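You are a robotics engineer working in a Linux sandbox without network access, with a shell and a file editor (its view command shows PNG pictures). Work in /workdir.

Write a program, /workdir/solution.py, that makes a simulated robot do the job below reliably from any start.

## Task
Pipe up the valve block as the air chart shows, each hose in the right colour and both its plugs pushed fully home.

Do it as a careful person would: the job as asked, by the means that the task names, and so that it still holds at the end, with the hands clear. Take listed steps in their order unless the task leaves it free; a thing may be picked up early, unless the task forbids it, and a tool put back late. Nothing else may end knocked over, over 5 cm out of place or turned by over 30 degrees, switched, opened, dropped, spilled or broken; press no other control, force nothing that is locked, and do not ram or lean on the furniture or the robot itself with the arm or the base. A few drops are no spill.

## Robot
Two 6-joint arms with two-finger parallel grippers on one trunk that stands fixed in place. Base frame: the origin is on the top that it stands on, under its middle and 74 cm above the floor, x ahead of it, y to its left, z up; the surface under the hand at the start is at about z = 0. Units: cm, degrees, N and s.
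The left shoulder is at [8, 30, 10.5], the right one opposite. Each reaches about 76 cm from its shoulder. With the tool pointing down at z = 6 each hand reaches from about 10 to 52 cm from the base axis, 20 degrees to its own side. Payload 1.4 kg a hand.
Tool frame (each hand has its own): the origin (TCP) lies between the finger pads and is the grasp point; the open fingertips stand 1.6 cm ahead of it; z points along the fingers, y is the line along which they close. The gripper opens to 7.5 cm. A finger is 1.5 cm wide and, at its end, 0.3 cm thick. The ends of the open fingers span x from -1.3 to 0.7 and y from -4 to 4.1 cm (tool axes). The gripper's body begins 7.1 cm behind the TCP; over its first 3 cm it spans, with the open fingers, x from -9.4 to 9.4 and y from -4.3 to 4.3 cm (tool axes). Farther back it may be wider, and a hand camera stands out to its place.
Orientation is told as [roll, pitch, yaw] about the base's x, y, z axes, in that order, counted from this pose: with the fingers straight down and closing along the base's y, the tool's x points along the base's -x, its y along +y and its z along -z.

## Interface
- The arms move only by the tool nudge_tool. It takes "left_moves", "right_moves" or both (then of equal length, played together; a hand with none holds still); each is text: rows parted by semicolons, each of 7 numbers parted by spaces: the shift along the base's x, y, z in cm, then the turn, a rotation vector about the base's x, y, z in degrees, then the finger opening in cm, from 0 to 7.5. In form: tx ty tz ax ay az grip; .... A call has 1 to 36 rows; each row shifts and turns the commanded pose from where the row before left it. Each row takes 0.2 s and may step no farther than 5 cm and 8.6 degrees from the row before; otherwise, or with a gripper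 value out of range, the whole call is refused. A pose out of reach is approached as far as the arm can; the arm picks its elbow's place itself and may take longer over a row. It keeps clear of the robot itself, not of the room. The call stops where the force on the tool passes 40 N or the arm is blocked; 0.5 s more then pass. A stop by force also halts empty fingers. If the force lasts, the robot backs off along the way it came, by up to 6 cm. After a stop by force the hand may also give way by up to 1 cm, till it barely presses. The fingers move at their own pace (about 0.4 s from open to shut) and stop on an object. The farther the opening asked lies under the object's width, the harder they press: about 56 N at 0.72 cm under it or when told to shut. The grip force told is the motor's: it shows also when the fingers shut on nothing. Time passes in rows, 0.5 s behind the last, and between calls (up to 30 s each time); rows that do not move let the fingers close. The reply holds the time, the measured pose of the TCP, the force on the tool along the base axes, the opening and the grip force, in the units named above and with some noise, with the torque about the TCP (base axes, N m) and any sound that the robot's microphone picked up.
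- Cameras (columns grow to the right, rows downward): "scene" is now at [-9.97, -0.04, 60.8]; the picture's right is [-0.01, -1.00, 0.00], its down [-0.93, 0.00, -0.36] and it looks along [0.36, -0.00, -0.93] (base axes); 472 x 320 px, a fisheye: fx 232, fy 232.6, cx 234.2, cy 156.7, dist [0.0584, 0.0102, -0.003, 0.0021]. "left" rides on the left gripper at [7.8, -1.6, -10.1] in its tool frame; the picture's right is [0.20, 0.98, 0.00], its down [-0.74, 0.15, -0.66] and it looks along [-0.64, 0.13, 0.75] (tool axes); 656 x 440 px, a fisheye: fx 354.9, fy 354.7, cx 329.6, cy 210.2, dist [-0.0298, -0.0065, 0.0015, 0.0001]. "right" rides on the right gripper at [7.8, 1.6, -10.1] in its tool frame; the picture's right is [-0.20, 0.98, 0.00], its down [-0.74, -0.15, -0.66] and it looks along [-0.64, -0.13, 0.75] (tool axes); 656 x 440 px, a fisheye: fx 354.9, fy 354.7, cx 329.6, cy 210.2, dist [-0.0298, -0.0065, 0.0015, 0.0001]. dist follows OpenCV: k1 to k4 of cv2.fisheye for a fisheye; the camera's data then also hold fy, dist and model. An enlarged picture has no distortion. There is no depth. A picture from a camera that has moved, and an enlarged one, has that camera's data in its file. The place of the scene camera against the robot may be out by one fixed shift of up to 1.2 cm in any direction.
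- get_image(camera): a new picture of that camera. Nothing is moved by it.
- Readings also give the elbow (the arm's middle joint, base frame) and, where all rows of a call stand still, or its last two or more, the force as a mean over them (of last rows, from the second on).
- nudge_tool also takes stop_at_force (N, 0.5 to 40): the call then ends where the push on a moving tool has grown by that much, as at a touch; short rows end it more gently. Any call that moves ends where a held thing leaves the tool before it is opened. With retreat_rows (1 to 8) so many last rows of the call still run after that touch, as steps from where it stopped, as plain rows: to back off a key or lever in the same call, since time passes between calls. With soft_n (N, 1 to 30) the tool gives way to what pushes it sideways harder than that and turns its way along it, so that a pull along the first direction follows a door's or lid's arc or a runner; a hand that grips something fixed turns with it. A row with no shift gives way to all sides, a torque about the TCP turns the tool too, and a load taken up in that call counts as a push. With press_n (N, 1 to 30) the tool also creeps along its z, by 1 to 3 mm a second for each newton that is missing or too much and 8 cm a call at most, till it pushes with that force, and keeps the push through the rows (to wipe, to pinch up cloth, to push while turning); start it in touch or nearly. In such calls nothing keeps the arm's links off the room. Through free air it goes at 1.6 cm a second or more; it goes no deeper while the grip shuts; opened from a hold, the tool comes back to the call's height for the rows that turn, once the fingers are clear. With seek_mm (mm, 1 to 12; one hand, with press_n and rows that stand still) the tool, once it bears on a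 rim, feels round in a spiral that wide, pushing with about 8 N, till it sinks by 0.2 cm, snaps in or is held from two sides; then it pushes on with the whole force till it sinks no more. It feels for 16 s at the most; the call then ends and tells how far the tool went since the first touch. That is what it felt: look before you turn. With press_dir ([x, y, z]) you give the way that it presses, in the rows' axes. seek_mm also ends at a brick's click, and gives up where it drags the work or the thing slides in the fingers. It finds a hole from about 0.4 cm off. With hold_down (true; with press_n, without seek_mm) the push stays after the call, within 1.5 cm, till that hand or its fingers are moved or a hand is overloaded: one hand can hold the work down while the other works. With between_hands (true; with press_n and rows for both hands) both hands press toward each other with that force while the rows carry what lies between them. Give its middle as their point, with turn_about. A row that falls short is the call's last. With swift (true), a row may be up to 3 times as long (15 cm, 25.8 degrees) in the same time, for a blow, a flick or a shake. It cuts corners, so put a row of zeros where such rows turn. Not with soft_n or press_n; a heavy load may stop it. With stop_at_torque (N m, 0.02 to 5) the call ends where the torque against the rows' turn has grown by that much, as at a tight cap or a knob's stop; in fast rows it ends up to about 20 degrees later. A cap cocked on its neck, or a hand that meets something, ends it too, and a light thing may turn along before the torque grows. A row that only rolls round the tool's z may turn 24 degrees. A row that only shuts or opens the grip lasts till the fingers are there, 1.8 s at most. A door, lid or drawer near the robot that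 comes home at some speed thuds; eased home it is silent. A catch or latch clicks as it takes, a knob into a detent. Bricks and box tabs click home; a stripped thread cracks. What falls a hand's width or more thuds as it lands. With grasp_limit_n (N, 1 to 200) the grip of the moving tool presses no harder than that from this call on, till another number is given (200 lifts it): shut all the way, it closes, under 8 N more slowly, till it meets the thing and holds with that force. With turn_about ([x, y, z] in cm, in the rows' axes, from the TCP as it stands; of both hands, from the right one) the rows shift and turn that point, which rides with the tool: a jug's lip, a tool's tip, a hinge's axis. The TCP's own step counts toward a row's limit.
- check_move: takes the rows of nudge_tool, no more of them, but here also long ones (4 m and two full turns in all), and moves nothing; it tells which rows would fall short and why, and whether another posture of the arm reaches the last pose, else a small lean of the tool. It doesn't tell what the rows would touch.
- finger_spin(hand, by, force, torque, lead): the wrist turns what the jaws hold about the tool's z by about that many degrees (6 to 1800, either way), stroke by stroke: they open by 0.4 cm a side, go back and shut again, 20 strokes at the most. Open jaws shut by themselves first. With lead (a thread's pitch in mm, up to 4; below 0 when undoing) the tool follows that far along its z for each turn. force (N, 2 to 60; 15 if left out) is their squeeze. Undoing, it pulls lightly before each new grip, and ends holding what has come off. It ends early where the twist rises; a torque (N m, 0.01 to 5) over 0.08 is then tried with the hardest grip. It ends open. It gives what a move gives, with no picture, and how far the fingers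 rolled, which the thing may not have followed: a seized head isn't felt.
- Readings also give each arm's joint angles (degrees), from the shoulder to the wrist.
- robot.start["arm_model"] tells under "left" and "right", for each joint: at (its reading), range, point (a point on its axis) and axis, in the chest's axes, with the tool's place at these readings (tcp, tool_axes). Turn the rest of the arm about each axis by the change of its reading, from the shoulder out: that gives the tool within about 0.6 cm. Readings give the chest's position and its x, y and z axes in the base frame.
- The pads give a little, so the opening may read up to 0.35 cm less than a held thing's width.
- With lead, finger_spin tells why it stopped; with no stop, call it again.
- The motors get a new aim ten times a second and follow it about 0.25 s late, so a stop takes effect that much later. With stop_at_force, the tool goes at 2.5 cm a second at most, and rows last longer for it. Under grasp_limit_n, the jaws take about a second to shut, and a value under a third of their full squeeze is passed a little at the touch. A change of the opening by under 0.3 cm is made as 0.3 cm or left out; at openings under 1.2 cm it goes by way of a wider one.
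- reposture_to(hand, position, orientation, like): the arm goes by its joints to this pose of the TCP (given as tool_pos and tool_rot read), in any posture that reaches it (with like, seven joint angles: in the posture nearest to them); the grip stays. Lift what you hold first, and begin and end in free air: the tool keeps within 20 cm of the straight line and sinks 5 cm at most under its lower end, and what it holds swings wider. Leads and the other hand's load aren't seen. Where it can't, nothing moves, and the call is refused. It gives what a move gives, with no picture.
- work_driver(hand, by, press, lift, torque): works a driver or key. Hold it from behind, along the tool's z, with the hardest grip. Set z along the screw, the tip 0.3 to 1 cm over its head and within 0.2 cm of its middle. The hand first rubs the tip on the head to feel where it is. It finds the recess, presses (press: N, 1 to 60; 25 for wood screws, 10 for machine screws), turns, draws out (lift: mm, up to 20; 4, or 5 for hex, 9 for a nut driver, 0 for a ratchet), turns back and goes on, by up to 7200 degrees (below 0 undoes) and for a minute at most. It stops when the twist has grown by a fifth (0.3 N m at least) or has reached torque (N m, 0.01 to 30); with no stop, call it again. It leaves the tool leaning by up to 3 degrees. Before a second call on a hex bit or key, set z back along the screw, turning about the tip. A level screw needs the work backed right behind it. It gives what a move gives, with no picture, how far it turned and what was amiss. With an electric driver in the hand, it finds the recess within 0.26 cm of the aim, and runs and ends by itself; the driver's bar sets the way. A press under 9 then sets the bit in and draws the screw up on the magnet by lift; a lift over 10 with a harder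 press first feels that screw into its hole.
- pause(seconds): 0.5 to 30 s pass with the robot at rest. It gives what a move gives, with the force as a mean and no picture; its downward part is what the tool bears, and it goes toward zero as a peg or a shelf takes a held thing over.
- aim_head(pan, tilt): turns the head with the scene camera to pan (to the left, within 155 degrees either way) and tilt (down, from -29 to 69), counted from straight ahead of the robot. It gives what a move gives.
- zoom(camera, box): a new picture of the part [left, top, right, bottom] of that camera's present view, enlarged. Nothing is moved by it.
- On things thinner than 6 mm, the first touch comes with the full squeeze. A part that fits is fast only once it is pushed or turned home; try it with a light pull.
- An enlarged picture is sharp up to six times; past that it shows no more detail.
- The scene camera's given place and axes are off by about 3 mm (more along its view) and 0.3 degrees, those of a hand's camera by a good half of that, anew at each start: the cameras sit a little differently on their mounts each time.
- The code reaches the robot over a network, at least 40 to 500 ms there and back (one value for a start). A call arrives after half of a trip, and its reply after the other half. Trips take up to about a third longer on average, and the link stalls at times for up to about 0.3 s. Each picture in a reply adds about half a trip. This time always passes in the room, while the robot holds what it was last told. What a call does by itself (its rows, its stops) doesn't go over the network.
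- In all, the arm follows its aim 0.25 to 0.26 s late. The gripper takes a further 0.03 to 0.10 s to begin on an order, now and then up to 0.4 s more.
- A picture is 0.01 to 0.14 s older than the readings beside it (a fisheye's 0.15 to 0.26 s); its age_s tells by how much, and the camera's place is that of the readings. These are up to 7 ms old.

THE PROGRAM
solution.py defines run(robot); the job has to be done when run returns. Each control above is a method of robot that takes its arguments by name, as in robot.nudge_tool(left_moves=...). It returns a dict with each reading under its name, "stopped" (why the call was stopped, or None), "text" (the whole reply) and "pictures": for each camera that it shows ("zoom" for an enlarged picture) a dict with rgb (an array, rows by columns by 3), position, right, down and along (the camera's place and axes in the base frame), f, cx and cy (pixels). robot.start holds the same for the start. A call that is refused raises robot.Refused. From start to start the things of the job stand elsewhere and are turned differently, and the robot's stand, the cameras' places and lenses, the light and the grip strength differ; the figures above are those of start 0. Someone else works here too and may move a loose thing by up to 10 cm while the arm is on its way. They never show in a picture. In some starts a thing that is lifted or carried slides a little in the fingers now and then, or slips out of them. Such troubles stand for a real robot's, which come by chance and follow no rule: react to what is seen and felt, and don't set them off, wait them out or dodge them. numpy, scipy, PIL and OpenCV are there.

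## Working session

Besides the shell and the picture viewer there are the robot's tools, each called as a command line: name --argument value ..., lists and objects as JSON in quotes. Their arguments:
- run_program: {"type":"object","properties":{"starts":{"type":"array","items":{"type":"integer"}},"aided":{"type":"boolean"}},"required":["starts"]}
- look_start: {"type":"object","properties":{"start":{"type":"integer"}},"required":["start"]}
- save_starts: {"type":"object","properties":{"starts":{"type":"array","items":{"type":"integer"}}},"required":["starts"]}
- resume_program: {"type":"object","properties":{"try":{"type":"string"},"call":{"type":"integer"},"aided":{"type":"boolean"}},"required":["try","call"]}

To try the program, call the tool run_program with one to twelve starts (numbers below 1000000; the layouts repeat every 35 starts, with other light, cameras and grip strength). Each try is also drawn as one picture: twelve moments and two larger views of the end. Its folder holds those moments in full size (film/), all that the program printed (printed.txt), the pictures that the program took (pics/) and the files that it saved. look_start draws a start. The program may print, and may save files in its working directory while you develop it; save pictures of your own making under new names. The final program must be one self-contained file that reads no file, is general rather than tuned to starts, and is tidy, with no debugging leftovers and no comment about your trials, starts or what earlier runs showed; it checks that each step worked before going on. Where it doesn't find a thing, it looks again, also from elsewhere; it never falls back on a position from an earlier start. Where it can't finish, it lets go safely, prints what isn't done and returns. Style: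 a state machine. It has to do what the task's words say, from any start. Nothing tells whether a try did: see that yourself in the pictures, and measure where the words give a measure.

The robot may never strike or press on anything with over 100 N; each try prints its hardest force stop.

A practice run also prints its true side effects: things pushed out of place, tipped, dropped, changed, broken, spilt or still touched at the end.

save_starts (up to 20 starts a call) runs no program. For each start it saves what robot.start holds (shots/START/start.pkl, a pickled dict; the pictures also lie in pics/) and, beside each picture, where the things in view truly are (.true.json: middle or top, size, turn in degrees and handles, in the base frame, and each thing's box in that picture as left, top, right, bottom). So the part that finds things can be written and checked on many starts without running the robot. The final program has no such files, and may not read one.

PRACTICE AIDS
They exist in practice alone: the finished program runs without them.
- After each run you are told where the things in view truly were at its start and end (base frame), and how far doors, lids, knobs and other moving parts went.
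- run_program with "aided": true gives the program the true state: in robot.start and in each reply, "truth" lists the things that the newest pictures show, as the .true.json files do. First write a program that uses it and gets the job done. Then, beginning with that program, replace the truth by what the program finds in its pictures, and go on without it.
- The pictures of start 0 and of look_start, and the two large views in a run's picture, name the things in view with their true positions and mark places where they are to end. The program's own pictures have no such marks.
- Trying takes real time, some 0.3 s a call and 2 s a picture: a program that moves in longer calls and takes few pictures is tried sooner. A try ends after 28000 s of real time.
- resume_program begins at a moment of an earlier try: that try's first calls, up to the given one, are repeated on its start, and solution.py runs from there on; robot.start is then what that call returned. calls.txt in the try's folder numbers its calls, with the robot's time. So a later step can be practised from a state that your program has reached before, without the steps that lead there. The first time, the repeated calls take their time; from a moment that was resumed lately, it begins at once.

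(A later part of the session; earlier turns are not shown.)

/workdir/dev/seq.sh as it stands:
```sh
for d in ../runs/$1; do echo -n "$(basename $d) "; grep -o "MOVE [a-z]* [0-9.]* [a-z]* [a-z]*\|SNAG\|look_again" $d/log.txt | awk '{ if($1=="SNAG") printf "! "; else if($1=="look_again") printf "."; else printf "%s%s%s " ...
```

```bash
cd /workdir/dev; cat src/p4*
```

```text
# ---------------------------------------------------------------- hoses on the table

MAP_STEP, MAP_Z = 0.1, 0.6
DARK = len(COLOURS)
TRACE_STEP = 0.6
SAG_LENGTH = 13.0


def disc(radius):
    return cv2.getStructuringElement(cv2.MORPH_ELLIPSE, (2 * round(radius / MAP_STEP) + 1,) * 2)


class TableMap:
    """Pictures laid flat on the table, as one layer for each hose colour and one for dark bodies."""

    def __init__(self, pictures, centre, half_x, half_y):
        self.eye = pictures[0].pose.pos
        self.points = sheet(np.array([*centre[:2], MAP_Z]), LEFT, AHEAD, half_y, half_x, MAP_STEP)
        rgb = blur(mosaic(pictures, self.points), 0.8)
        grey = brightness(rgb)
        light = grey / (cv2.medianBlur(np.clip(grey, 0, 255).astype(np.uint8), 61) + 1.0)
        plain = ramp(np.ptp(rgb, axis=-1) / (rgb.max(axis=-1) + 12), 0.35, 0.15)
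        blue = ramp((rgb[..., 2] - rgb[..., 0]) / (rgb[..., 2] + 12), 0.2, 0.45)
        ridge = cv2.morphologyEx(np.log(grey + 10), cv2.MORPH_TOPHAT, disc(0.7))
        self.totes = cv2.morphologyEx((blur(blue, 1.5) > 0.3).astype(np.uint8), cv2.MORPH_OPEN, disc(1.5))
        self.layers = np.dstack([blue, hose_orange(rgb), ramp(ridge, 0.08, 0.25) * ramp(light, 1.06, 1.22) * plain,
                                 ramp(light, 0.8, 0.55) * plain]).astype(np.float32)
        self.unseen = (grey < 1).astype(np.uint8)
        self.layers[cv2.dilate(self.totes | self.unseen, disc(0.4)) > 0] = 0.0
        self.unclaimed = np.pad(self.layers[1:-1, 1:-1], ((1, 1), (1, 1), (0, 0)))

    def cells(self, points):
        return (points - self.points[0, 0])[..., 1::-1] / MAP_STEP

    def blank(self, balls):
        """Wipes out what the robot covers; each ball is a middle and a radius."""
        for middle, radius in balls:
            radius *= self.eye[2] / (self.eye[2] - middle[2]) / MAP_STEP
            for layers in (self.layers, self.unclaimed):
                cv2.circle(layers, self.cells(self.flat(middle)).astype(int).tolist(), int(radius), (0, 0, 0, 0), -1)

    def claim_jig(self, jig):
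        """Takes the blocks and the bright edge of their plate out of the search for hoses."""
        x, y, _ = np.moveaxis(jig.local(self.points), -1, 0)
        self.unclaimed[(np.abs(y + 2.0) < 40.0) & (x > 2.0)] = 0.0
        self.unclaimed[(np.abs(y + 2.0) < 40.0) & (np.abs(x + 0.2) < 0.3), COLOURS.index("white")] = 0.0

    def claim(self, hose):
        """Takes a finished hose out of the search for the others."""
        line = cv2.polylines(np.zeros_like(self.totes), [np.int32(self.cells(self.flat(hose.path)))], False, 1, 7)
        self.unclaimed[line > 0, COLOURS.index(hose.colour)] = 0.0

    def covered(self, hose):
        """The points at which something else lies across a hose."""
        points = self.flat(np.vstack([hose.path, (hose.path[1:] + hose.path[:-1]) / 2]))
        own = self.at(points, self.unclaimed)[:, COLOURS.index(hose.colour)]
        return points[(own < 0.25) & (self.at(points).max(axis=1) > 0.5)]

    def at(self, points, layers=None):
        return lookup(self.layers if layers is None else layers, self.cells(points))

    def flat(self, points):
        """Where points above the table show in the map."""
        return self.eye + (points - self.eye) * (self.eye[2] - MAP_Z) / (self.eye[2] - points[..., 2:])

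    def raised(self, points, heights):
        return self.eye + (points - self.eye) * (self.eye[2] - heights[:, None]) / (self.eye[2] - MAP_Z)

    def offset_of(self, near, reach):
        """How far things in a smaller map seem moved against this one, and how well they agree."""
        half_x, half_y = np.array(near.layers.shape[:2]) // 2 * MAP_STEP + reach
        around = self.at(sheet(near.points.mean(axis=(0, 1)), LEFT, AHEAD, half_y, half_x, MAP_STEP))
        weights = np.array([1, 1, 1, 0.6], np.float32)
        scores = cv2.matchTemplate(blur(around * weights, 3.5) + 0.004, blur(near.layers * weights, 3.5),
                                   cv2.TM_CCORR_NORMED, mask=1 - cv2.dilate(near.unseen, disc(1.0)))
        distances = np.linalg.norm(sheet(np.zeros(3), LEFT, AHEAD, reach, reach, MAP_STEP), axis=-1)
        place, score = best_match(np.nan_to_num(scores, posinf=0.0) - 0.004 * distances**2)
        shift = reach - place * MAP_STEP
        return shift[0] * LEFT + shift[1] * AHEAD, score


def find_loose_plugs(table, jig):
    """All that looks like a plug: a dark body with a collar and a hose of one colour behind it."""
    places = table.points[::2, ::2][blur(table.layers[..., DARK], 3.0)[::2, ::2] > 0.35]
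    places = places[(jig.local(places)[:, 0] < 1.0) | (np.abs(jig.local(places)[:, 1] + 2.0) > 40.0)]
    if not len(places):
        return []
    axes = heading(np.arange(0.0, 360.0, 7.5))

    def sample(axis, backs, sides, layers=None):
        offsets = (2.8 - np.array(backs))[:, None, None] * axis + np.array(sides)[:, None] * np.cross(UP, axis)
        return table.at(places[:, None, None] + offsets, layers)

    scores = []
    for axis in axes:
        body = sample(axis, (1.8, 2.3, 2.8, 3.3, 3.8), (-0.45, 0, 0.45))
        body = (body[..., DARK] + 0.4 * body[..., :DARK].max(axis=-1)).mean(axis=(1, 2))
        beside = sample(axis, (1.0, 2.0, 2.8, 3.6), (-1.25, 1.25))[..., DARK].mean(axis=(1, 2))
        collar = sample(axis, (4.35,), (-0.4, 0, 0.4), table.unclaimed)[..., :DARK].mean(axis=(1, 2))
        hose = sample(axis, (5.0, 5.6, 6.2, 6.8), (-0.15, 0.15), table.unclaimed)[..., :DARK].max(axis=2).mean(axis=1)
        scores.append((body * (1 - 0.6 * beside))[:, None] * np.sqrt(collar * hose))
    scores, plugs = np.array(scores), []
    while scores.max() > 0.3:
        turn, place, colour = np.unravel_index(scores.argmax(), scores.shape)
        middle = places[place] + (2.8 - PLUG_LENGTH / 2) * axes[turn]
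        plugs.append(Plug(COLOURS[colour], np.append(middle[:2], BODY_R), axes[turn], scores.max()))
        distance = np.linalg.norm(places - places[place], axis=1)
        scores[np.ix_(axes @ axes[turn] > 0.7, distance < 1.3, [colour])] = 0.0
        scores[:, distance < 2.6] *= 1.0 - 0.5 * plugs[-1].score
    return plugs


class Trace:
    """A beam search along all ways that a hose may take from one of its plugs."""

    def __init__(self, table, plug):
        self.table, self.plug = table, plug
        self.own = blur(table.unclaimed[..., COLOURS.index(plug.colour)], 1.0) / 0.9
        self.evidence = np.clip(np.maximum(self.own, 0.45 * table.layers.max(axis=-1)), 0, 1)
        self.stages = []
        points, angles = table.flat(plug.at(PLUG_LENGTH))[None], np.array([bearing(-plug.axis)])
        costs, turns = np.zeros(1), np.arange(-24.0, 24.1, 6.0)
        for _ in range(round((HOSE_LENGTH[plug.colour] + 9.0) / TRACE_STEP)):
            parents = np.repeat(np.arange(len(costs)), len(turns))
            angles = (angles[:, None] + turns).ravel()
            steps = TRACE_STEP * heading(angles)
            points = points[parents] + steps
            seen = (table.at(points, self.evidence) + table.at(points - steps / 2, self.evidence)) / 2
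            costs = (costs[:, None] + (turns / 17.0) ** 2).ravel() + 1.5 * (1 - seen)
            order = np.argsort(costs)
            cells = np.rint(np.column_stack([points[order, :2] / 0.25, angles[order] / 6.0])) @ [1e7, 1e4, 1.0]
            keep = order[np.sort(np.unique(cells, return_index=True)[1])[:900]]
            points, angles, costs = points[keep], angles[keep], costs[keep]
            self.stages.append((points, angles, costs, parents[keep]))

    def path(self, stage, index):
        points = []
        for stage_points, _, _, parents in self.stages[stage::-1]:
            points.append(stage_points[index])
            index = parents[index]
        return np.array(points[::-1])

    def lifted(self, path, other):
        """The path in space: a hose sags from a fitting down to the table."""
        along = TRACE_STEP * np.arange(1, len(path) + 1)
        heights = np.full(len(path), MAP_Z)
        for plug, distance in ((self.plug, along), (other, along[::-1])):
            if plug is not None and plug.port is not None:
                heights = np.maximum(heights, PORT_Z * np.cos(np.pi / 2 * np.minimum(distance / (SAG_LENGTH + 3.0), 1)))
        return self.table.raised(path, heights)

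    def to(self, other):
        """The cost and the path of the best way to another plug."""
        end, angle = self.table.flat(other.at(PLUG_LENGTH)), bearing(other.axis)
        length = HOSE_LENGTH[other.colour] + 1.5 * sum(plug.port is not None for plug in (self.plug, other))
        totals = [costs + np.minimum(np.linalg.norm(points - end, axis=1) / 0.5, 20.0) ** 2
                  + (wrap(angles - angle) / 20.0) ** 2 + (((stage + 1) * TRACE_STEP - length) / 1.5) ** 2
                  for stage, (points, angles, costs, _) in enumerate(self.stages)]
        stage = int(np.argmin([total.min() for total in totals]))
        return totals[stage].min(), self.lifted(self.path(stage, totals[stage].argmin()), other)

    def open_ended(self):
        """The hose as far as it can be seen."""
        path = self.path(round(HOSE_LENGTH[self.plug.colour] / TRACE_STEP), 0)
        gain = np.cumsum(np.minimum(self.table.at(path, self.own), 1.0) - 0.5)
        path = self.lifted(path[:max(gain.argmax(), 4) + 1], None)
        axis = heading(bearing(path[-1] - path[-4]))
        return Hose([self.plug, Plug(self.plug.colour, path[-1] + axis * PLUG_LENGTH / 2, axis)], path)


@dataclass
class Hose:
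    """A hose from its first plug to its second. A plug that is hidden has no score.
    The verdict is 1 if the two surely belong together, -1 if surely not, else 0."""
    plugs: list
    path: np.ndarray
    verdict: int = 0
    covered: np.ndarray = None

    @property
    def colour(self):
        return self.plugs[0].colour

    def loose(self):
        return [plug for plug in self.plugs if plug.port is None]

    def other(self, plug):
        return self.plugs[plug is self.plugs[0]]

    def path_from(self, plug):
        return self.path if plug is self.plugs[0] else self.path[::-1]

    def same_as(self, other):
        return all(any(plug.same_as(twin) for twin in other.plugs) for plug in self.plugs)


def gaps(points, others):
    """How far each point is from the nearest of the others, as seen from above."""
    return np.linalg.norm(points[:, None, :2] - others[:, :2], axis=-1).min(axis=1)


def folded(first, second):
    """The cost and the path of a hose whose two visible parts meet in a sharp fold."""
    gap = np.linalg.norm(first.path[:, None, :2] - second.path[:, :2], axis=-1)
    length = TRACE_STEP * np.indices(gap.shape).sum(axis=0) + gap
    shared = np.cumsum(np.cumsum(gap < 0.5, axis=0), axis=1)
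    costs = 48.0 + 3.0 * gap + 2.0 * shared + ((length + 2.0 - HOSE_LENGTH[first.colour]) / 2.5) ** 2
    i, j = np.unravel_index(costs.argmin(), costs.shape)
    return costs[i, j], np.vstack([first.path[:i + 1], second.path[j::-1]])


def groupings(items, count):
    """All ways to pick up to `count` pairs or single ones from a list."""
    if not items or not count:
        return [[]]
    first, rest = items[0], items[1:]
    ways = groupings(rest, count)
    for second in rest + [None]:
        ways += [[(first, second)] + way for way in groupings([item for item in rest if item != second], count - 1)]
    return ways


def find_hoses(table, plugs, count, earlier):
    """Joins the plugs of one colour into `count` hoses. Where plugs have not moved, the verdicts
    of the `earlier` look count too. Returns the hoses and all that were considered."""
    traces = [Trace(table, plug) for plug in plugs]
    hoses = {(i, None): trace.open_ended() for i, trace in enumerate(traces)}
    costs = {pair: 70.0 - len(hose.path) * TRACE_STEP / 2 for pair, hose in hoses.items()}
    for i, j in itertools.combinations(range(len(plugs)), 2):
        costs[i, j], path = min(traces[i].to(plugs[j]), folded(hoses[i, None], hoses[j, None]), key=itemgetter(0))
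        hoses[i, j] = Hose([plugs[i], plugs[j]], path)
        costs[i, j] -= 8.0 * max((old.verdict for old in earlier if old.same_as(hoses[i, j])), default=0)

    def cost(way):
        used = {index for pair in way for index in pair}
        unused = sum(200.0 if plug.port is not None else 25.0 * plug.score
                     for i, plug in enumerate(plugs) if i not in used)
        shared = sum((gaps(hoses[a].path, hoses[b].path) < 0.4).sum() for a, b in itertools.combinations(way, 2))
        return sum(costs[pair] for pair in way) + 66.0 * (count - len(way)) + unused + 0.8 * max(shared - 5, 0)

    ways = sorted(((cost(way), way) for way in groupings(list(range(len(plugs))), count)), key=itemgetter(0))
    for pair, hose in hoses.items():
        lead = min(total for total, way in ways if pair not in way) - min(total for total, way in ways if pair in way)
        hose.verdict = int(np.sign(lead)) if abs(lead) > 6.0 else 0
    find_hoses.debug = [(round(float(total), 1), way) for total, way in ways[:3]], costs  # DEV
    return [hoses[pair] for pair in ways[0][1]], list(hoses.values())


def map_hoses(table, jig, lines, seated, earlier):
    """All hoses: first those with both plugs in their fittings, then the rest, colour by colour."""
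    hoses, in_port = [], {plug.port: plug for plug in seated}
    table.claim_jig(jig)
    for line in lines:
        if all(port in in_port for port in line.ports):
            first, second = (in_port.pop(port) for port in line.ports)
            hoses.append(Hose([first, second], Trace(table, first).to(second)[1]))
            table.claim(hoses[-1])
    loose = [plug for plug in find_loose_plugs(table, jig)
             if all(np.linalg.norm(plug.middle - table.flat(seat.middle)) > 2.5 for seat in seated)]
    for colour in COLOURS:
        count = sum(line.colour == colour for line in lines) - sum(hose.colour == colour for hose in hoses)
        plugs = [plug for plug in [*in_port.values(), *loose] if plug.colour == colour][:2 * count + 2]
        if count:
            found, earlier[colour] = find_hoses(table, plugs, count, earlier[colour])
            hoses += found
    for hose in hoses:
        hose.covered = table.covered(hose)
    return hoses
```

run_program --starts '[182,185,187,188,189,191,192,193,194,175,180,184]' --aided true

```text
start 182: the program ran to its end; ended at 1126 s after 540 calls; force stops 0; side effects: none; picture: runs/022_start182/film.png
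truly, at the start (base frame, cm): blue air hose middle [32.1, 29.1, 0.3]; blue hose plug middle [34.3, 48.0, 0.7], turned 172.0 degrees; blue hose plug middle [29.9, 10.2, 0.7], turned -6.0 degrees; blue air hose middle [17.9, 26.5, 0.5]; blue hose plug middle [18.4, 45.6, 0.6], turned 180.0 degrees; blue hose plug middle [18.0, 7.5, 0.7], turned -7.0 degrees; orange air hose middle [25.2, -8.2, 0.3]; orange hose plug middle [22.4, 10.6, 0.7], turned -173.0 degrees; orange hose plug middle [28.1, -27.0, 0.7], turned 9.0 degrees; orange air hose middle [33.5, -12.9, 0.3]; orange hose plug middle [33.4, 6.2, 0.7], turned 179.0 degrees; orange hose plug middle [33.6, -31.9, 0.7], turned 1.0 degrees; white air hose middle [17.0, 4.7, 0.3]; white hose plug middle [21.7, 28.8, 0.7], turned -10.0 degrees; white hose plug middle [12.3, -19.4, 0.7], turned -11.0 degrees; blue stock tote middle [32.0, -55.0, 3.8], turned -90.0 degrees
truly, at the end (base frame, cm): blue air hose middle [26.9, 18.0, 2.7]; blue hose plug middle [36.8, 23.0, 4.5], turned -90.0 degrees; blue hose plug middle [36.8, 13.0, 4.5], turned -96.0 degrees; blue air hose middle [28.0, 19.5, 3.4]; blue hose plug middle [36.8, 30.0, 4.5], turned 90.0 degrees; blue hose plug middle [36.8, 9.0, 4.5], turned 89.0 degrees; orange air hose middle [27.7, -8.5, 2.9]; orange hose plug middle [36.8, 1.0, 4.5], turned -89.0 degrees; orange hose plug middle [36.8, -18.0, 4.5], turned -90.0 degrees; orange air hose middle [26.9, -7.9, 3.1]; orange hose plug middle [36.8, -3.0, 4.5], turned 89.0 degrees; orange hose plug middle [36.8, -13.0, 4.5], turned 90.0 degrees; white air hose middle [27.5, -11.7, 2.2]; white hose plug middle [36.8, 5.0, 4.5], turned 89.0 degrees; white hose plug middle [36.8, -28.5, 4.5], turned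 -91.0 degrees
All hoses are fitted.

start 185: the program ran to its end; ended at 1025 s after 517 calls; force stops 0; side effects: none; picture: runs/022_start185/film.png
truly, at the start (base frame, cm): blue air hose middle [32.2, 39.0, 0.3]; blue hose plug middle [31.5, 58.0, 0.7], turned -179.0 degrees; blue hose plug middle [33.0, 20.0, 0.7], turned 3.0 degrees; blue air hose middle [21.0, 35.7, 0.3]; blue hose plug middle [18.4, 54.5, 0.7], turned -173.0 degrees; blue hose plug middle [23.8, 16.8, 0.7], turned 9.0 degrees; orange air hose middle [30.4, -16.6, 0.3]; orange hose plug middle [31.8, 2.4, 0.7], turned 174.0 degrees; orange hose plug middle [29.0, -35.6, 0.7], turned -4.0 degrees; orange air hose middle [25.6, -13.7, 0.3]; orange hose plug middle [27.7, 5.3, 0.7], turned 173.0 degrees; orange hose plug middle [23.6, -32.6, 0.7], turned -6.0 degrees; white air hose middle [18.0, 9.1, 0.3]; white hose plug middle [18.4, -15.5, 0.7], turned 1.0 degrees; blue stock tote middle [32.0, -50.0, 3.8], turned -90.0 degrees; blue stock tote middle [62.0, -50.0, 3.8], turned -90.0 degrees
truly, at the end (base frame, cm): blue air hose middle [26.9, 23.1, 3.0]; blue hose plug middle [36.8, 28.0, 4.5], turned 89.0 degrees; blue hose plug middle [36.8, 18.0, 4.5], turned 91.0 degrees; blue air hose middle [28.0, 24.6, 3.1]; blue hose plug middle [36.8, 35.0, 4.5], turned 86.0 degrees; blue hose plug middle [36.8, 14.0, 4.5], turned -90.0 degrees; orange air hose middle [26.9, -2.8, 3.0]; orange hose plug middle [36.8, 2.0, 4.5], turned 90.0 degrees; orange hose plug middle [36.8, -8.0, 4.5], turned 91.0 degrees; orange air hose middle [27.7, -3.4, 3.0]; orange hose plug middle [36.8, 6.0, 4.5], turned 89.0 degrees; orange hose plug middle [36.8, -13.0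, 4.5], turned -89.0 degrees; white air hose middle [27.5, -6.8, 2.2]; white hose plug middle [36.8, -23.5, 4.5], turned -90.0 degrees
All hoses are fitted.

start 187: the program ran to its end; ended at 817 s after 492 calls; force stops 0; side effects: none; picture: runs/022_start187/film.png
truly, at the start (base frame, cm): blue air hose middle [34.8, 24.3, 0.3]; blue hose plug middle [36.3, 43.3, 0.7], turned 175.0 degrees; blue hose plug middle [33.5, 5.3, 0.7], turned -4.0 degrees; blue air hose middle [25.3, 27.1, 0.3]; blue hose plug middle [24.1, 46.1, 0.7], turned -178.0 degrees; blue hose plug middle [26.6, 8.1, 0.7], turned 4.0 degrees; orange air hose middle [32.3, -22.5, 0.3]; orange hose plug middle [30.5, -3.6, 0.7], turned -176.0 degrees; orange hose plug middle [34.2, -41.5, 0.7], turned 6.0 degrees; orange air hose middle [23.3, -25.7, 0.3]; orange hose plug middle [26.5, -6.9, 0.7], turned 169.0 degrees; orange hose plug middle [20.1, -44.5, 0.7], turned -9.0 degrees; white air hose middle [17.7, -3.3, 0.3]; white hose plug middle [15.2, 21.2, 0.7], turned 7.0 degrees; white hose plug middle [20.3, -27.7, 0.7], turned 6.0 degrees; blue stock tote middle [32.0, 60.0, 3.8], turned -90.0 degrees
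truly, at the end (base frame, cm): blue air hose middle [26.9, 13.1, 3.0]; blue hose plug middle [36.8, 18.0, 4.5], turned 89.0 degrees; blue hose plug middle [36.8, 8.0, 4.5], turned 91.0 degrees; blue air hose middle [28.1, 14.6, 3.0]; blue hose plug middle [36.8, 25.0, 4.5], turned -86.0 degrees; blue hose plug middle [36.8, 4.0, 4.5], turned -91.0 degrees; orange air hose middle [27.0, -12.8, 2.4]; orange hose plug middle [36.8, -8.0, 4.5], turned 88.0 degrees; orange hose plug middle [36.8, -18.0, 4.5], turned -90.0 degrees; orange air hose middle [27.6, -13.7, 3.3]; orange hose plug middle [36.9, -4.0, 4.5], turned -90.0 degrees; orange hose plug middle [36.8, -23.0, 4.5], turned 129.0 degrees; white air hose middle [27.2, -16.6, 2.9]; white hose plug middle [36.8, 0.0, 4.5], turned -89.0 degrees; white hose plug middle [36.8, -33.5, 4.5], turned -91.0 degrees
All hoses are fitted.

start 188: the program ran to its end; ended at 1015 s after 588 calls; force stops 0; side effects: none; picture: runs/022_start188/film.png
truly, at the start (base frame, cm): blue air hose middle [19.0, 12.0, 0.3]; blue hose plug middle [19.9, 31.0, 0.7], turned 176.0 degrees; blue hose plug middle [18.2, -7.1, 0.7], turned -2.0 degrees; blue air hose middle [15.3, 17.1, 0.3]; blue hose plug middle [14.9, -1.9, 0.7], turned -1.0 degrees; orange air hose middle [33.4, -15.7, 0.3]; orange hose plug middle [34.0, 3.4, 0.7], turned 177.0 degrees; orange hose plug middle [32.9, -34.7, 0.7], turned -1.0 degrees; orange air hose middle [13.2, -14.1, 0.3]; orange hose plug middle [13.6, 5.0, 0.7], turned 178.0 degrees; white air hose middle [22.5, -1.6, 0.3]; white hose plug middle [23.1, 23.0, 0.7], turned -1.0 degrees; white hose plug middle [22.0, -26.1, 0.7], turned -1.0 degrees; blue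 stock tote middle [32.0, 60.0, 3.8], turned -90.0 degrees; blue stock tote middle [62.0, 60.0, 3.8], turned -90.0 degrees; blue stock tote middle [32.0, -60.0, 3.8], turned -90.0 degrees
truly, at the end (base frame, cm): blue air hose middle [28.0, 14.4, 3.1]; blue air hose middle [26.8, 13.0, 3.1]; orange air hose middle [26.9, -12.9, 3.0]; orange hose plug middle [36.8, -18.0, 4.5], turned 90.0 degrees; orange air hose middle [28.6, -15.3, 2.8]; orange hose plug middle [36.8, -23.0, 4.5], turned -89.0 degrees; white air hose middle [27.9, -16.9, 2.0]; white hose plug middle [36.8, -33.5, 4.5], turned -91.0 degrees
All hoses are fitted.

start 189: the program ran to its end; ended at 1833 s after 855 calls; force stops 0; side effects: none; picture: runs/022_start189/film.png
truly, at the start (base frame, cm): blue air hose middle [19.2, 22.2, 1.1]; blue hose plug middle [23.3, 40.8, 0.6], turned 168.0 degrees; blue hose plug middle [15.2, 3.6, 0.7], turned -12.0 degrees; blue air hose middle [20.2, 29.0, 0.5]; blue hose plug middle [14.2, 47.1, 0.6], turned -161.0 degrees; blue hose plug middle [27.4, 11.4, 0.7], turned 18.0 degrees; orange air hose middle [21.9, -7.6, 0.4]; orange hose plug middle [16.2, 10.5, 0.6], turned 22.0 degrees; orange hose plug middle [24.6, -26.4, 0.6], turned -176.0 degrees; orange air hose middle [29.0, -16.2, 0.3]; orange hose plug middle [28.5, 2.9, 0.7], turned 172.0 degrees; orange hose plug middle [29.4, -35.2, 0.7], turned 1.0 degrees; white air hose middle [24.3, 14.3, 0.4]; white hose plug middle [27.4, 38.6, 0.7], turned -7.0 degrees; white hose plug middle [21.2, -10.1, 0.7], turned -131.0 degrees; blue stock tote middle [32.0, -50.0, 3.8], turned -90.0 degrees
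truly, at the end (base frame, cm): blue air hose middle [31.3, 22.1, 3.0]; blue hose plug middle [36.8, 14.0, 4.5], turned 90.0 degrees; blue hose plug middle [36.8, 35.0, 4.5], turned 91.0 degrees; blue air hose middle [31.4, 18.1, 3.4]; blue hose plug middle [36.8, 28.0, 4.5], turned 90.0 degrees; blue hose plug middle [36.8, 18.0, 4.5], turned 93.0 degrees; orange air hose middle [27.6, -3.5, 3.5]; orange hose plug middle [36.8, -13.0, 4.5], turned -90.0 degrees; orange air hose middle [26.8, -3.4, 2.8]; orange hose plug middle [36.8, 2.0, 4.5], turned 92.0 degrees; orange hose plug middle [36.8, -8.0, 4.5], turned -90.0 degrees; white air hose middle [31.3, -2.9, 3.1]; white hose plug middle [36.8, 10.0, 4.5], turned 87.0 degrees; white hose plug middle [36.8, -23.4, 4.5], turned -94.0 degrees
All hoses are fitted.

start 191: the program ran to its end; ended at 1019 s after 615 calls; force stops 0; side effects: none; picture: runs/022_start191/film.png
truly, at the start (base frame, cm): blue air hose middle [33.7, 23.3, 0.3]; blue hose plug middle [33.1, 42.3, 0.7], turned -179.0 degrees; blue hose plug middle [34.4, 4.3, 0.7], turned 3.0 degrees; blue air hose middle [21.3, 25.3, 0.3]; blue hose plug middle [26.0, 6.8, 0.7], turned 15.0 degrees; orange air hose middle [31.8, -23.1, 0.3]; orange hose plug middle [31.5, -4.0, 0.7], turned 180.0 degrees; orange hose plug middle [32.1, -42.1, 0.7], turned 1.0 degrees; orange air hose middle [16.9, -17.4, 0.3]; orange hose plug middle [15.4, 1.6, 0.7], turned -177.0 degrees; orange hose plug middle [18.4, -36.4, 0.7], turned 5.0 degrees; white air hose middle [19.8, 5.5, 0.3]; white hose plug middle [17.8, 29.9, 0.7], turned 5.0 degrees; white hose plug middle [21.9, -19.0, 0.7], turned 5.0 degrees; blue stock tote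 middle [32.0, 60.0, 3.8], turned -90.0 degrees; blue stock tote middle [62.0, 60.0, 3.8], turned -90.0 degrees
truly, at the end (base frame, cm): blue air hose middle [27.0, 13.5, 2.6]; blue hose plug middle [36.8, 18.0, 4.5], turned 89.0 degrees; blue hose plug middle [36.8, 8.0, 4.5], turned 98.0 degrees; blue air hose middle [28.0, 14.5, 3.4]; blue hose plug middle [36.8, 25.0, 4.5], turned -89.0 degrees; blue hose plug middle [36.8, 4.0, 4.5], turned -90.0 degrees; orange air hose middle [27.7, -13.5, 3.0]; orange hose plug middle [36.8, -4.0, 4.5], turned 90.0 degrees; orange hose plug middle [36.8, -23.0, 4.5], turned 91.0 degrees; orange air hose middle [26.8, -12.8, 3.1]; orange hose plug middle [36.8, -8.0, 4.5], turned -87.0 degrees; orange hose plug middle [36.8, -18.0, 4.5], turned -90.0 degrees; white air hose middle [27.3, -16.6, 2.4]; white hose plug middle [36.8, 0.0, 4.5], turned -90.0 degrees; white hose plug middle [36.8, -33.5, 4.5], turned -90.0 degrees
All hoses are fitted.

start 192: the program ran to its end; ended at 996 s after 566 calls; force stops 0; side effects: none; picture: runs/022_start192/film.png
truly, at the start (base frame, cm): blue air hose middle [31.9, 24.1, 0.3]; blue hose plug middle [29.7, 43.1, 0.7], turned -175.0 degrees; blue hose plug middle [34.2, 5.2, 0.7], turned 7.0 degrees; blue air hose middle [24.8, 22.1, 0.3]; blue hose plug middle [26.2, 41.1, 0.7], turned 175.0 degrees; blue hose plug middle [23.4, 3.1, 0.7], turned -4.0 degrees; orange air hose middle [19.2, -13.3, 0.6]; orange hose plug middle [13.6, 4.8, 0.6], turned 18.0 degrees; orange hose plug middle [22.1, -32.0, 0.6], turned -177.0 degrees; orange air hose middle [28.1, -23.8, 0.3]; orange hose plug middle [32.5, -5.2, 0.7], turned 165.0 degrees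; orange hose plug middle [23.8, -42.3, 0.7], turned -13.0 degrees; white air hose middle [17.6, -10.8, 0.3]; white hose plug middle [22.1, 13.3, 0.7], turned 176.0 degrees; blue stock tote middle [32.0, 60.0, 3.8], turned -90.0 degrees; blue stock tote middle [62.0, 60.0, 3.8], turned -90.0 degrees
truly, at the end (base frame, cm): blue air hose middle [26.8, 13.1, 3.0]; blue air hose middle [28.0, 14.6, 3.0]; orange air hose middle [27.6, -13.4, 3.3]; orange hose plug middle [36.8, -23.0, 4.5], turned -90.0 degrees; orange air hose middle [26.9, -13.0, 2.8]; orange hose plug middle [36.8, -18.0, 4.5], turned 92.0 degrees; white air hose middle [27.5, -16.7, 2.1]; white hose plug middle [36.8, -33.5, 4.5], turned -91.0 degrees
All hoses are fitted.

start 193: the program ran to its end; ended at 1102 s after 560 calls; force stops 0; side effects: none; picture: runs/022_start193/film.png
truly, at the start (base frame, cm): blue air hose middle [31.2, 25.2, 0.3]; blue hose plug middle [32.4, 44.2, 0.7], turned 175.0 degrees; blue hose plug middle [30.1, 6.1, 0.7], turned -3.0 degrees; blue air hose middle [16.9, 12.8, 0.3]; blue hose plug middle [17.6, 31.9, 0.7], turned 177.0 degrees; blue hose plug middle [16.3, -6.2, 0.7], turned -1.0 degrees; orange air hose middle [31.9, -27.2, 0.3]; orange hose plug middle [30.3, -8.2, 0.7], turned -176.0 degrees; orange hose plug middle [33.6, -46.1, 0.7], turned 6.0 degrees; orange air hose middle [13.3, -15.0, 0.3]; orange hose plug middle [12.9, 4.0, 0.7], turned -180.0 degrees; white air hose middle [17.6, -1.9, 0.3]; white hose plug middle [18.7, 22.6, 0.7], turned -2.0 degrees; white hose plug middle [16.5, -26.4, 0.7], turned -2.0 degrees; blue stock tote middle [32.0, 60.0, 3.8], turned -90.0 degrees; blue stock tote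 middle [62.0, 60.0, 3.8], turned -90.0 degrees
truly, at the end (base frame, cm): blue air hose middle [28.1, 14.4, 3.0]; blue air hose middle [26.8, 13.1, 3.1]; orange air hose middle [27.7, -13.5, 3.0]; orange hose plug middle [36.8, -23.0, 4.5], turned 94.0 degrees; orange air hose middle [26.8, -12.8, 3.1]; orange hose plug middle [36.8, -18.0, 4.5], turned -91.0 degrees; white air hose middle [27.6, -16.8, 2.2]; white hose plug middle [36.8, -33.5, 4.5], turned 91.0 degrees
All hoses are fitted.

start 194: the program ran to its end; ended at 986 s after 578 calls; force stops 0; side effects: none; picture: runs/022_start194/film.png
truly, at the start (base frame, cm): blue air hose middle [18.4, 13.9, 0.3]; blue hose plug middle [21.9, 32.7, 0.7], turned 169.0 degrees; blue hose plug middle [15.1, -4.8, 0.7], turned -10.0 degrees; blue air hose middle [28.9, 22.0, 0.3]; blue hose plug middle [34.8, 40.2, 0.7], turned 161.0 degrees; blue hose plug middle [23.0, 3.9, 0.7], turned -18.0 degrees; orange air hose middle [26.2, -20.0, 0.3]; orange hose plug middle [30.4, -1.4, 0.7], turned 168.0 degrees; orange hose plug middle [22.1, -38.6, 0.7], turned -12.0 degrees; orange air hose middle [19.3, -21.9, 0.4]; orange hose plug middle [28.1, -5.0, 0.6], turned 151.0 degrees; white air hose middle [20.8, -3.8, 0.5]; white hose plug middle [21.8, 20.7, 0.7], turned 172.0 degrees; white hose plug middle [23.2, -28.0, 0.8], turned -148.0 degrees; blue stock tote middle [32.0, 60.0, 3.8], turned -90.0 degrees; blue stock tote middle [62.0, 60.0, 3.8], turned -90.0 degrees
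truly, at the end (base frame, cm): blue air hose middle [28.1, 14.4, 3.0]; blue hose plug middle [36.8, 4.0, 4.5], turned 94.0 degrees; blue air hose middle [26.8, 13.1, 3.0]; blue hose plug middle [36.8, 8.0, 4.5], turned -91.0 degrees; orange air hose middle [27.0, -12.7, 2.5]; orange hose plug middle [36.8, -8.0, 4.5], turned 77.0 degrees; orange hose plug middle [36.8, -18.0, 4.5], turned -91.0 degrees; orange air hose middle [27.7, -13.4, 3.3]; orange hose plug middle [36.8, -4.0, 4.5], turned 90.0 degrees; orange hose plug middle [36.8, -23.0, 4.5], turned 90.0 degrees; white air hose middle [27.3, -16.7, 3.3]; white hose plug middle [36.9, 0.0, 4.5], turned 90.0 degrees; white hose plug middle [36.8, -33.5, 4.5], turned 89.0 degrees
All hoses are fitted.

start 175: the program ran to its end; ended at 928 s after 499 calls; force stops 0; side effects: none; picture: runs/022_start175/film.png
truly, at the start (base frame, cm): blue air hose middle [31.1, 28.4, 0.3]; blue hose plug middle [31.7, 47.4, 0.7], turned 177.0 degrees; blue hose plug middle [30.4, 9.3, 0.7], turned -2.0 degrees; blue air hose middle [17.5, 23.7, 0.3]; blue hose plug middle [23.6, 41.8, 0.7], turned 160.0 degrees; blue hose plug middle [11.3, 5.7, 0.7], turned -18.0 degrees; orange air hose middle [27.7, -7.7, 0.4]; orange hose plug middle [24.5, 11.0, 1.1], turned -179.0 degrees; orange hose plug middle [32.1, -26.3, 0.6], turned 13.0 degrees; orange air hose middle [19.4, -8.3, 0.4]; orange hose plug middle [15.9, 10.4, 0.6], turned -173.0 degrees; orange hose plug middle [24.5, -26.7, 0.6], turned 15.0 degrees; white air hose middle [23.0, 4.7, 0.5]; white hose plug middle [27.7, 28.8, 0.7], turned 169.0 degrees; white hose plug middle [15.2, -18.3, 0.7], turned -61.0 degrees; blue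 stock tote middle [32.0, -55.0, 3.8], turned -90.0 degrees
truly, at the end (base frame, cm): blue air hose middle [26.9, 17.5, 2.7]; blue hose plug middle [36.8, 23.0, 4.5], turned -90.0 degrees; blue hose plug middle [36.8, 13.0, 4.5], turned 92.0 degrees; blue air hose middle [28.0, 19.4, 3.3]; blue hose plug middle [36.8, 30.0, 4.5], turned -89.0 degrees; blue hose plug middle [36.8, 9.0, 4.5], turned 91.0 degrees; orange air hose middle [26.8, -8.0, 3.1]; orange hose plug middle [36.8, -13.0, 4.5], turned 90.0 degrees; orange air hose middle [27.8, -8.7, 2.7]; orange hose plug middle [36.8, 1.0, 4.5], turned -85.0 degrees; orange hose plug middle [36.8, -18.0, 4.5], turned -91.0 degrees; white air hose middle [27.5, -11.3, 2.7]; white hose plug middle [36.8, 5.0, 4.5], turned 90.0 degrees; white hose plug middle [36.8, -28.5, 4.5], turned -90.0 degrees
All hoses are fitted.

start 180: the program ran to its end; ended at 953 s after 582 calls; force stops 0; side effects: none; picture: runs/022_start180/film.png
truly, at the start (base frame, cm): blue air hose middle [32.4, 25.5, 0.3]; blue hose plug middle [33.3, 44.5, 0.7], turned 176.0 degrees; blue hose plug middle [31.5, 6.5, 0.7], turned -2.0 degrees; blue air hose middle [18.8, 13.0, 0.6]; blue hose plug middle [24.8, 31.0, 0.6], turned -17.0 degrees; blue hose plug middle [10.1, -3.8, 0.7], turned 159.0 degrees; orange air hose middle [27.6, -16.9, 0.6]; orange hose plug middle [18.8, -0.3, 0.6], turned 36.0 degrees; orange hose plug middle [31.8, -35.2, 0.6], turned -172.0 degrees; orange air hose middle [14.7, -12.9, 0.4]; orange hose plug middle [13.9, 6.1, 0.6], turned 2.0 degrees; white air hose middle [25.1, -6.1, 0.3]; white hose plug middle [28.5, 18.2, 0.7], turned -7.0 degrees; white hose plug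 middle [21.7, -30.5, 0.7], turned -8.0 degrees; blue stock tote middle [32.0, 60.0, 3.8], turned -90.0 degrees; blue stock tote middle [62.0, 60.0, 3.8], turned -90.0 degrees
truly, at the end (base frame, cm): blue air hose middle [27.0, 13.0, 2.6]; blue air hose middle [27.9, 14.5, 3.4]; orange air hose middle [26.9, -13.0, 2.9]; orange hose plug middle [36.8, -18.0, 4.5], turned -90.0 degrees; orange air hose middle [27.6, -13.4, 3.4]; orange hose plug middle [36.9, -23.0, 4.5], turned -90.0 degrees; white air hose middle [27.5, -16.7, 2.2]; white hose plug middle [36.8, -33.5, 4.5], turned -91.0 degrees
All hoses are fitted.

start 184: the program ran to its end; ended at 1361 s after 757 calls; force stops 0; side effects: none; picture: runs/022_start184/film.png
truly, at the start (base frame, cm): blue air hose middle [33.5, 22.2, 0.4]; blue hose plug middle [32.6, 41.2, 0.6], turned -177.0 degrees; blue hose plug middle [34.8, 3.2, 0.7], turned 4.0 degrees; blue air hose middle [20.7, 30.9, 0.3]; blue hose plug middle [25.7, 49.2, 0.7], turned -19.0 degrees; blue hose plug middle [16.8, 12.3, 0.7], turned 165.0 degrees; orange air hose middle [32.0, -20.9, 0.4]; orange hose plug middle [30.5, -1.9, 1.2], turned 173.0 degrees; orange hose plug middle [34.6, -39.7, 0.6], turned 7.0 degrees; orange air hose middle [28.5, -10.4, 0.5]; orange hose plug middle [33.2, 7.9, 0.9], turned -26.0 degrees; orange hose plug middle [26.9, -29.3, 0.6], turned 178.0 degrees; white air hose middle [28.1, 10.5, 0.3]; white hose plug middle [23.3, 34.6, 0.7], turned 10.0 degrees; white hose plug middle [33.2, -13.5, 0.7], turned 10.0 degrees; blue stock tote middle [32.0, -55.0, 3.8], turned -90.0 degrees
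truly, at the end (base frame, cm): blue air hose middle [27.0, 18.5, 2.6]; blue hose plug middle [36.8, 23.0, 4.5], turned 89.0 degrees; blue hose plug middle [36.8, 13.0, 4.5], turned -92.0 degrees; blue air hose middle [28.0, 19.4, 3.3]; blue hose plug middle [36.8, 30.0, 4.5], turned -87.0 degrees; blue hose plug middle [36.8, 9.0, 4.5], turned -92.0 degrees; orange air hose middle [27.1, -7.4, 2.6]; orange hose plug middle [36.8, -13.0, 4.5], turned 91.0 degrees; orange air hose middle [27.8, -8.3, 2.5]; orange hose plug middle [36.8, -18.0, 4.5], turned -91.0 degrees; white air hose middle [27.5, -12.0, 2.9]; white hose plug middle [36.8, 5.0, 4.5], turned 90.0 degrees; white hose plug middle [36.9, -28.5, 4.5], turned 90.0 degrees
All hoses are fitted.
```

```bash
cd /workdir/dev; cp -r src src_022; bash seq.sh '022_*' | cut -c1-400; grep -c BUG ../runs/022_*/log.txt | grep -v ':0'; grep -h SNAG ../runs/022_*/log.txt | cut -c1-150; grep -E "MOVE|SNAG" ../runs/022_start189/log.txt | cut -c1-230; python w1.py 022 | head -40
```

```text
022_start175 Fro Fro Flb Flb Fro Fro Flw Srw Frw Flb Flb 
022_start180 Fro Fro Frw Frw Flb Flb Flb Slb Flb Fro Slo Fro 
022_start182 Flb Flb Fro Fro Fro Fro Flb Slb Flb Flw Srw ! Srw Frw 
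022_start184 Flb Slb Slb Flb Fro Sro Fro Fro Fro Srw ! Slw ! Srw Slw ! Frw Srw Srw Frw Flb Flb 
022_start185 Flb Flb Flb Flb Fro Fro Slo Fro Flo Srw Frw Frw 
022_start187 Fro Fro Fro Fro Frw Frw Flb Flb Flb Flb 
022_start188 Fro Fro Frw Frw Flb Slb Flb Flb Srb Flb Fro Slo Sro Fro 
022_start189 Fro Fro Flb Flb Flw Srw Srw Frw Srb Srb ! Srb Slb Slb ! Slb Flb Slb ! Srb Srb ! Slb ! Flb ! Slb ! ! Flb ! Plw Slb Slb Slb ! Flb Fro Fro 
022_start191 Fro Fro Fro Slo Fro Flb Slb Flb Flb Flb Slw Flw Srw Frw 
022_start192 Fro Sro Fro Fro Fro Flb Slb Flb Flb Flb Slw Frw Slw Frw 
022_start193 Flb Flb Fro Fro Fro Slo Fro Flb Srb Flb Frw Slw Frw 
022_start194 Flb Flb Flb Slb Flb Sro Fro Fro Fro Slo Fro Frw Slw Frw 
[465 958s p199] SNAG stopped in row 1 (right hand): the held thing left the tool; the commanded pose is now the measured one 
[402 726s p170] SNAG the fingers have missed the hose 
[414 756s p177] SNAG the hose is not where it was 
[445 842s p191] SNAG the hose is not where it was 
[383 737s p163] SNAG stopped in row 15 (right hand): the force on the tool changed by as much as was asked; the commanded pose now lies on the row's l
[441 901s p184] SNAG stopped in row 11 (left hand): the force on the tool changed by as much as was asked; the commanded pose now lies on the row's li
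[523 1090s p217] SNAG stopped in row 5 (left hand): the force on the tool changed by as much as was asked; the commanded pose now lies on the row's li
[556 1179s p231] SNAG the hose is not where it was 
[574 1228s p238] SNAG stopped in row 12 (left hand): the force on the tool changed by as much as was asked; the commanded pose now lies on the row's l
[589 1266s p246] SNAG the plug is not where it was 
[607 1319s p253] SNAG the hand did not arrive 
[608 1329s p253] SNAG the hand did not arrive 
[622 1362s p261] SNAG the plug is not where it was 
[711 1569s p296] SNAG the fingers have missed the hose 
[14 10s p10] MOVE fit 0.08 right orange [28.6   3.55  0.7 ] 90.00 port 6 (0, 0) grip [28.6   1.77  1.57] [90. 38.  0.] goal [30.01  2.61  5.37] laid None
[64 100s p31] MOVE fit 3.83 right orange [ 26.94 -27.33   0.7 ] -75.00 port 7 (15, 0) grip [ 26.32 -25.68   1.57] [-60.  38.   0.] goal [30.07 -7.39  5.37] laid None
[111 190s p51] MOVE fit 1.11 left blue [27.41 12.09  0.7 ] -67.50 port 2 (0, 0) grip [26.73 13.73  1.57] [-67.5  38.    0. ] goal [29.92 18.61  5.37] laid None
[157 270s p71] MOVE fit 0.40 left blue [14.53 44.95  0.7 ] 97.50 port 1 (0, 0) grip [14.76 43.18  1.57] [97.5 38.   0. ] goal [29.86 28.61  5.37] laid None
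[214 366s p96] MOVE fit 0.00 left white [27.47 39.55  0.7 ] 82.50 port 4 (0, 0) grip [27.24 37.78  1.57] [82.5 38.   0. ] goal [29.96 10.61  5.37] laid None
[263 457s p117] MOVE shift 11.84 right white [ 21.53 -13.15   0.7 ] -97.50 port None (0.0, 0.0) grip [22.09 -8.3   1.18] [90.33  8.    0.  ] goal [ 28.53 -20.12   2.08] laid [ 30.38 -25.12   0.7 ]
[282 510s p124] MOVE shift 18.83 right white [ 30.34 -24.13   0.7 ] -75.00 port None (0.0, 0.0) grip [ 28.93 -19.4    1.18] [106.83   8.     0.  ] goal [26.07 -9.81  2.08] laid [ 27.48 -14.55   0.7 ]
[301 563s p131] MOVE fit 4.35 right white [ 29.73 -15.24   0.7 ] -52.50 port 9 (0, 0) grip [ 28.65 -13.83   1.57] [-52.5  38.    0. ] goal [ 30.16 -22.89   5.37] laid None
[355 653s p155] MOVE shift 10.28 right blue [24.61 -4.99  0.7 ] -135.00 port None (0.0, 0.0) grip [29.31 -0.74  1.02] [49.5 36.   0. ] goal [22.43 -3.63  1.92] laid [18.   -8.99  0.7 ]
[374 703s p162] MOVE shift 4.07 right blue [23.01 -5.99  0.7 ] -135.00 port None (0.0, 0.0) grip [26.27 -3.27  1.15] [34.5 22.   0. ] goal [ 15.86 -14.93   2.05] laid [ 12.   -17.99   0.7 ]
[383 737s p163] SNAG stopped in row 15 (right hand): the force on the tool changed by as much as was asked; the commanded pose now lies on the row's line, as far along as the tool got 
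[394 758s p169] MOVE shift 2.84 right blue [17.65  9.4   0.7 ] 180.00 port None (0.0, 0.0) grip [23.    9.74  1.18] [6. 8. 0.] goal [16.4  -1.46  2.08] laid [15.  -6.6  0.7]
[413 812s p176] MOVE shift 13.94 left blue [27.41 -2.79  0.7 ] -135.00 port None (0.0, 0.0) grip [24.71  7.    1.18] [46.5  8.   0. ] goal [22.05 16.64  2.08] laid [24.75  6.85  0.7 ]
[432 866s p183] MOVE shift 12.39 left blue [28.19  0.29  0.7 ] -112.50 port None (0.0, 0.0) grip [30.74  6.93  1.18] [-94.52   8.     0.  ] goal [ 6.27 13.21  2.08] laid [15.   12.29  0.7 ]
[441 901s p184] SNAG stopped in row 11 (left hand): the force on the tool changed by as much as was asked; the commanded pose now lies on the row's line, as far along as the tool got 
[452 922s p190] MOVE shift 13.91 left blue [27.53 -0.88  0.7 ] -120.00 port None (0.0, 0.0) grip [30.95  6.7   1.18] [-96.   8.   0.] goal [20.26 27.06  2.08] laid [24.   19.12  0.7 ]
[471 978s p197] MOVE fit 0.25 left blue [19.6  15.25  0.7 ] -90.00 port 0 (0, 0) grip [19.6  17.03  1.57] [-90.  38.   0.] goal [29.82 35.61  5.37] laid None
[514 1058s p216] MOVE shift 1.44 left blue [21.21  5.61  0.7 ] -135.00 port None (0.0, 0.0) grip [24.48  9.17  1.18] [-127.17    8.      0.  ] goal [17.16 14.48  2.08] laid [15.42  9.61  0.7 ]
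[523 1090s p217] SNAG stopped in row 5 (left hand): the force on the tool changed by as much as was asked; the commanded pose now lies on the row's line, as far along as the tool got 
[534 1109s p223] MOVE shift 4.90 right blue [21.41  5.81  0.7 ] -135.00 port None (0.0, 0.0) grip [24.51  8.99  1.15] [52.83 22.    0.  ] goal [24.29 13.55  2.05] laid [25.18  8.7   0.7 ]
[553 1161s p230] MOVE shift 4.50 right blue [21.21  8.41  0.7 ] -135.00 port None (0.0, 0.0) grip [24.89 12.45  1.15] [58.83 22.    0.  ] goal [12.45 18.28  2.05] laid [ 8.54 13.56  0.7 ]
[556 1179s p231] SNAG the hose is not where it was 
[565 1194s p237] MOVE shift 7.11 left blue [21.21  8.61  0.7 ] -135.00 port None (0.0, 0.0) grip [24.91 12.55  1.18] [-121.17    8.      0.  ] goal [13.84 17.54  2.08] laid [10.21 12.3   0.7 ]
[574 1228s p238] SNAG stopped in row 12 (left hand): the force on the tool changed by as much as was asked; the commanded pose now lies on the row's line, as far along as the tool got 
[585 1250s p244] MOVE fit 9.04 left blue [23.06  6.67  0.7 ] -105.00 port 3 (0, 0) grip [23.52  8.39  1.57] [-105.   38.    0.] goal [29.94 14.61  5.37] laid None
[589 1266s p246] SNAG the plug is not where it was 
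[598 1281s p252] MOVE shift 12.23 left blue [22.59  6.69  0.7 ] -112.50 port None (0.0, 0.0) grip [25.04 13.12  1.18] [-128.67    8.     -0.  ] goal [21.11 24.14  2.08] laid [19.19 16.81  0.7 ]
[607 1319s p253] SNAG the hand did not arrive 
[608 1329s p253] SNAG the hand did not arrive 
[618 1345s p259] MOVE fit 10.06 left blue [21.19 11.09  0.7 ] -112.50 port 3 (0, 0) grip [21.87 12.73  1.57] [-112.5   38.    -0. ] goal [29.94 14.61  5.37] laid None
[622 1362s p261] SNAG the plug is not where it was 
[631 1378s p267] MOVE push 0.00 left white [36.82 10.65  4.5 ] 0.33 port 4 (0.0, 0.0) grip [35.04 10.64  5.37] [ 0.33 38.    0.  ] goal None laid None
[665 1440s p281] MOVE shift 1.64 left blue [20.99 10.89  0.7 ] -112.50 port None (0.0, 0.0) grip [22.79 15.28  1.18] [-107.67    8.      0.  ] goal [25.18 14.01  2.08] laid [26.55  9.02  0.7 ]
[684 1489s p288] MOVE shift 4.93 left blue [24.87  8.65  0.7 ] -82.50 port None (0.0, 0.0) grip [25.21 16.5   1.18] [-137.67    8.      0.  ] goal [23.39 21.41  2.08] laid [26.44 13.18  0.7 ]
[703 1545s p295] MOVE shift 21.27 left blue [36.01 28.61  0.7 ] -135.00 port None (0.0, 0.0) grip [32.9  33.82  1.2 ] [ 76.5   8.  -21. ] goal [22.31 25.06  2.1 ] laid [27.83  9.43  0.7 ]
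[711 1569s p296] SNAG the fingers have missed the hose 
[720 1580s p302] MOVE fit 5.60 left blue [28.39 12.01  0.7 ] -45.00 port 3 (0, 0) grip [27.13 13.27  1.57] [-45.  38.   0.] goal [29.94 14.61  5.37] laid None
[765 1658s p321] MOVE fit 2.12 right orange [ 26.8  -28.15   0.7 ] -90.00 port 8 (15, 0) grip [ 26.62 -26.4    1.57] [-75.  38.   0.] goal [ 30.1  -12.39   5.37] laid None
[812 1745s p341] MOVE fit 0.04 right orange [13.66 13.53  0.7 ] 105.00 port 5 (0, 0) grip [14.12 11.81  1.57] [105.  38.   0.] goal [29.99  6.61  5.37] laid None
120 Counter({1: 109, 2: 11})
left 0 12 miss1 2 seated y 0.024±0.018 z 0.025±0.051
left 1 12 miss1 1 seated y -0.004±0.024 z 0.047±0.037
left 2 12 miss1 0 seated y 0.001±0.021 z 0.047±0.033
left 3 12 miss1 2 seated y -0.004±0.022 z 0.065±0.020
left 4 4 miss1 0 seated y 0.002±0.023 z 0.055±0.011
left 8 1 miss1 0 seated y 0.000±0.000 z 0.030±0.000
right 4 8 miss1 1 seated y 0.046±0.010 z 0.042±0.016
right 5 12 miss1 0 seated y 0.043±0.016 z 0.049±0.017
right 6 12 miss1 1 seated y 0.049±0.016 z 0.047±0.015
right 7 12 miss1 2 seated y 0.061±0.021 z 0.063±0.017
right 8 11 miss1 1 seated y 0.051±0.022 z 0.061±0.021
right 9 12 miss1 1 seated y 0.050±0.023 z 0.043±0.032
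022_start180 right white 9 0, -14 seatY -0.04 0.03,0.07>1.14,0.04,-0.19 | -0.00,0.17>1.50,0.04,0.02
022_start180 left blue 0 0, 0 seatY 0.06 0.07,0.09>0.13,0.03,0.06 | 0.04,0.16>1.44,0.01,0.04
022_start184 right orange 6 0, 0 seatY 0.07 -0.00,0.08>-0.07,-0.06,-0.26 | 0.00,0.04>1.45,0.07,0.08
022_start184 right orange 8 0, 0 seatY 0.08 -0.03,0.07>-0.03,-0.07,-0.09 | 0.04,0.19>1.47,0.06,0.08
022_start184 right white 4 0, 0 seatY 0.08 -0.01,0.08>-0.09,0.09,0.32 | 0.03,0.09>1.47,0.06,0.08
022_start184 left blue 0 0, 14 seatY -0.15 0.08,0.08>1.19,0.02,-0.17 | -0.05,0.07>1.53,0.01,-0.08
022_start188 right orange 7 15, 14 seatY -0.03 -0.04,0.08>0.04,0.07,0.12 | -0.01,0.08>1.46,0.09,0.06
022_start191 right orange 7 0, 0 seatY -0.04 0.01,0.05>0.27,0.05,0.06 | 0.06,0.18>1.51,0.04,0.07
022_start191 left blue 1 -15, -14 seatY -0.45 0.07,0.12>-0.29,0.07,-0.05 | 0.00,0.04>1.32,-0.06,0.06
022_start192 left blue 3 0, 0 seatY -0.08 0.08,0.06>-0.14,0.11,-0.11 | -0.03,0.15>1.38,-0.05,0.10
022_start193 left blue 3 0, 0 seatY -0.05 -0.04,0.10>-0.11,-0.12,0.13 | -0.02,0.09>1.51,0.02,0.03
```

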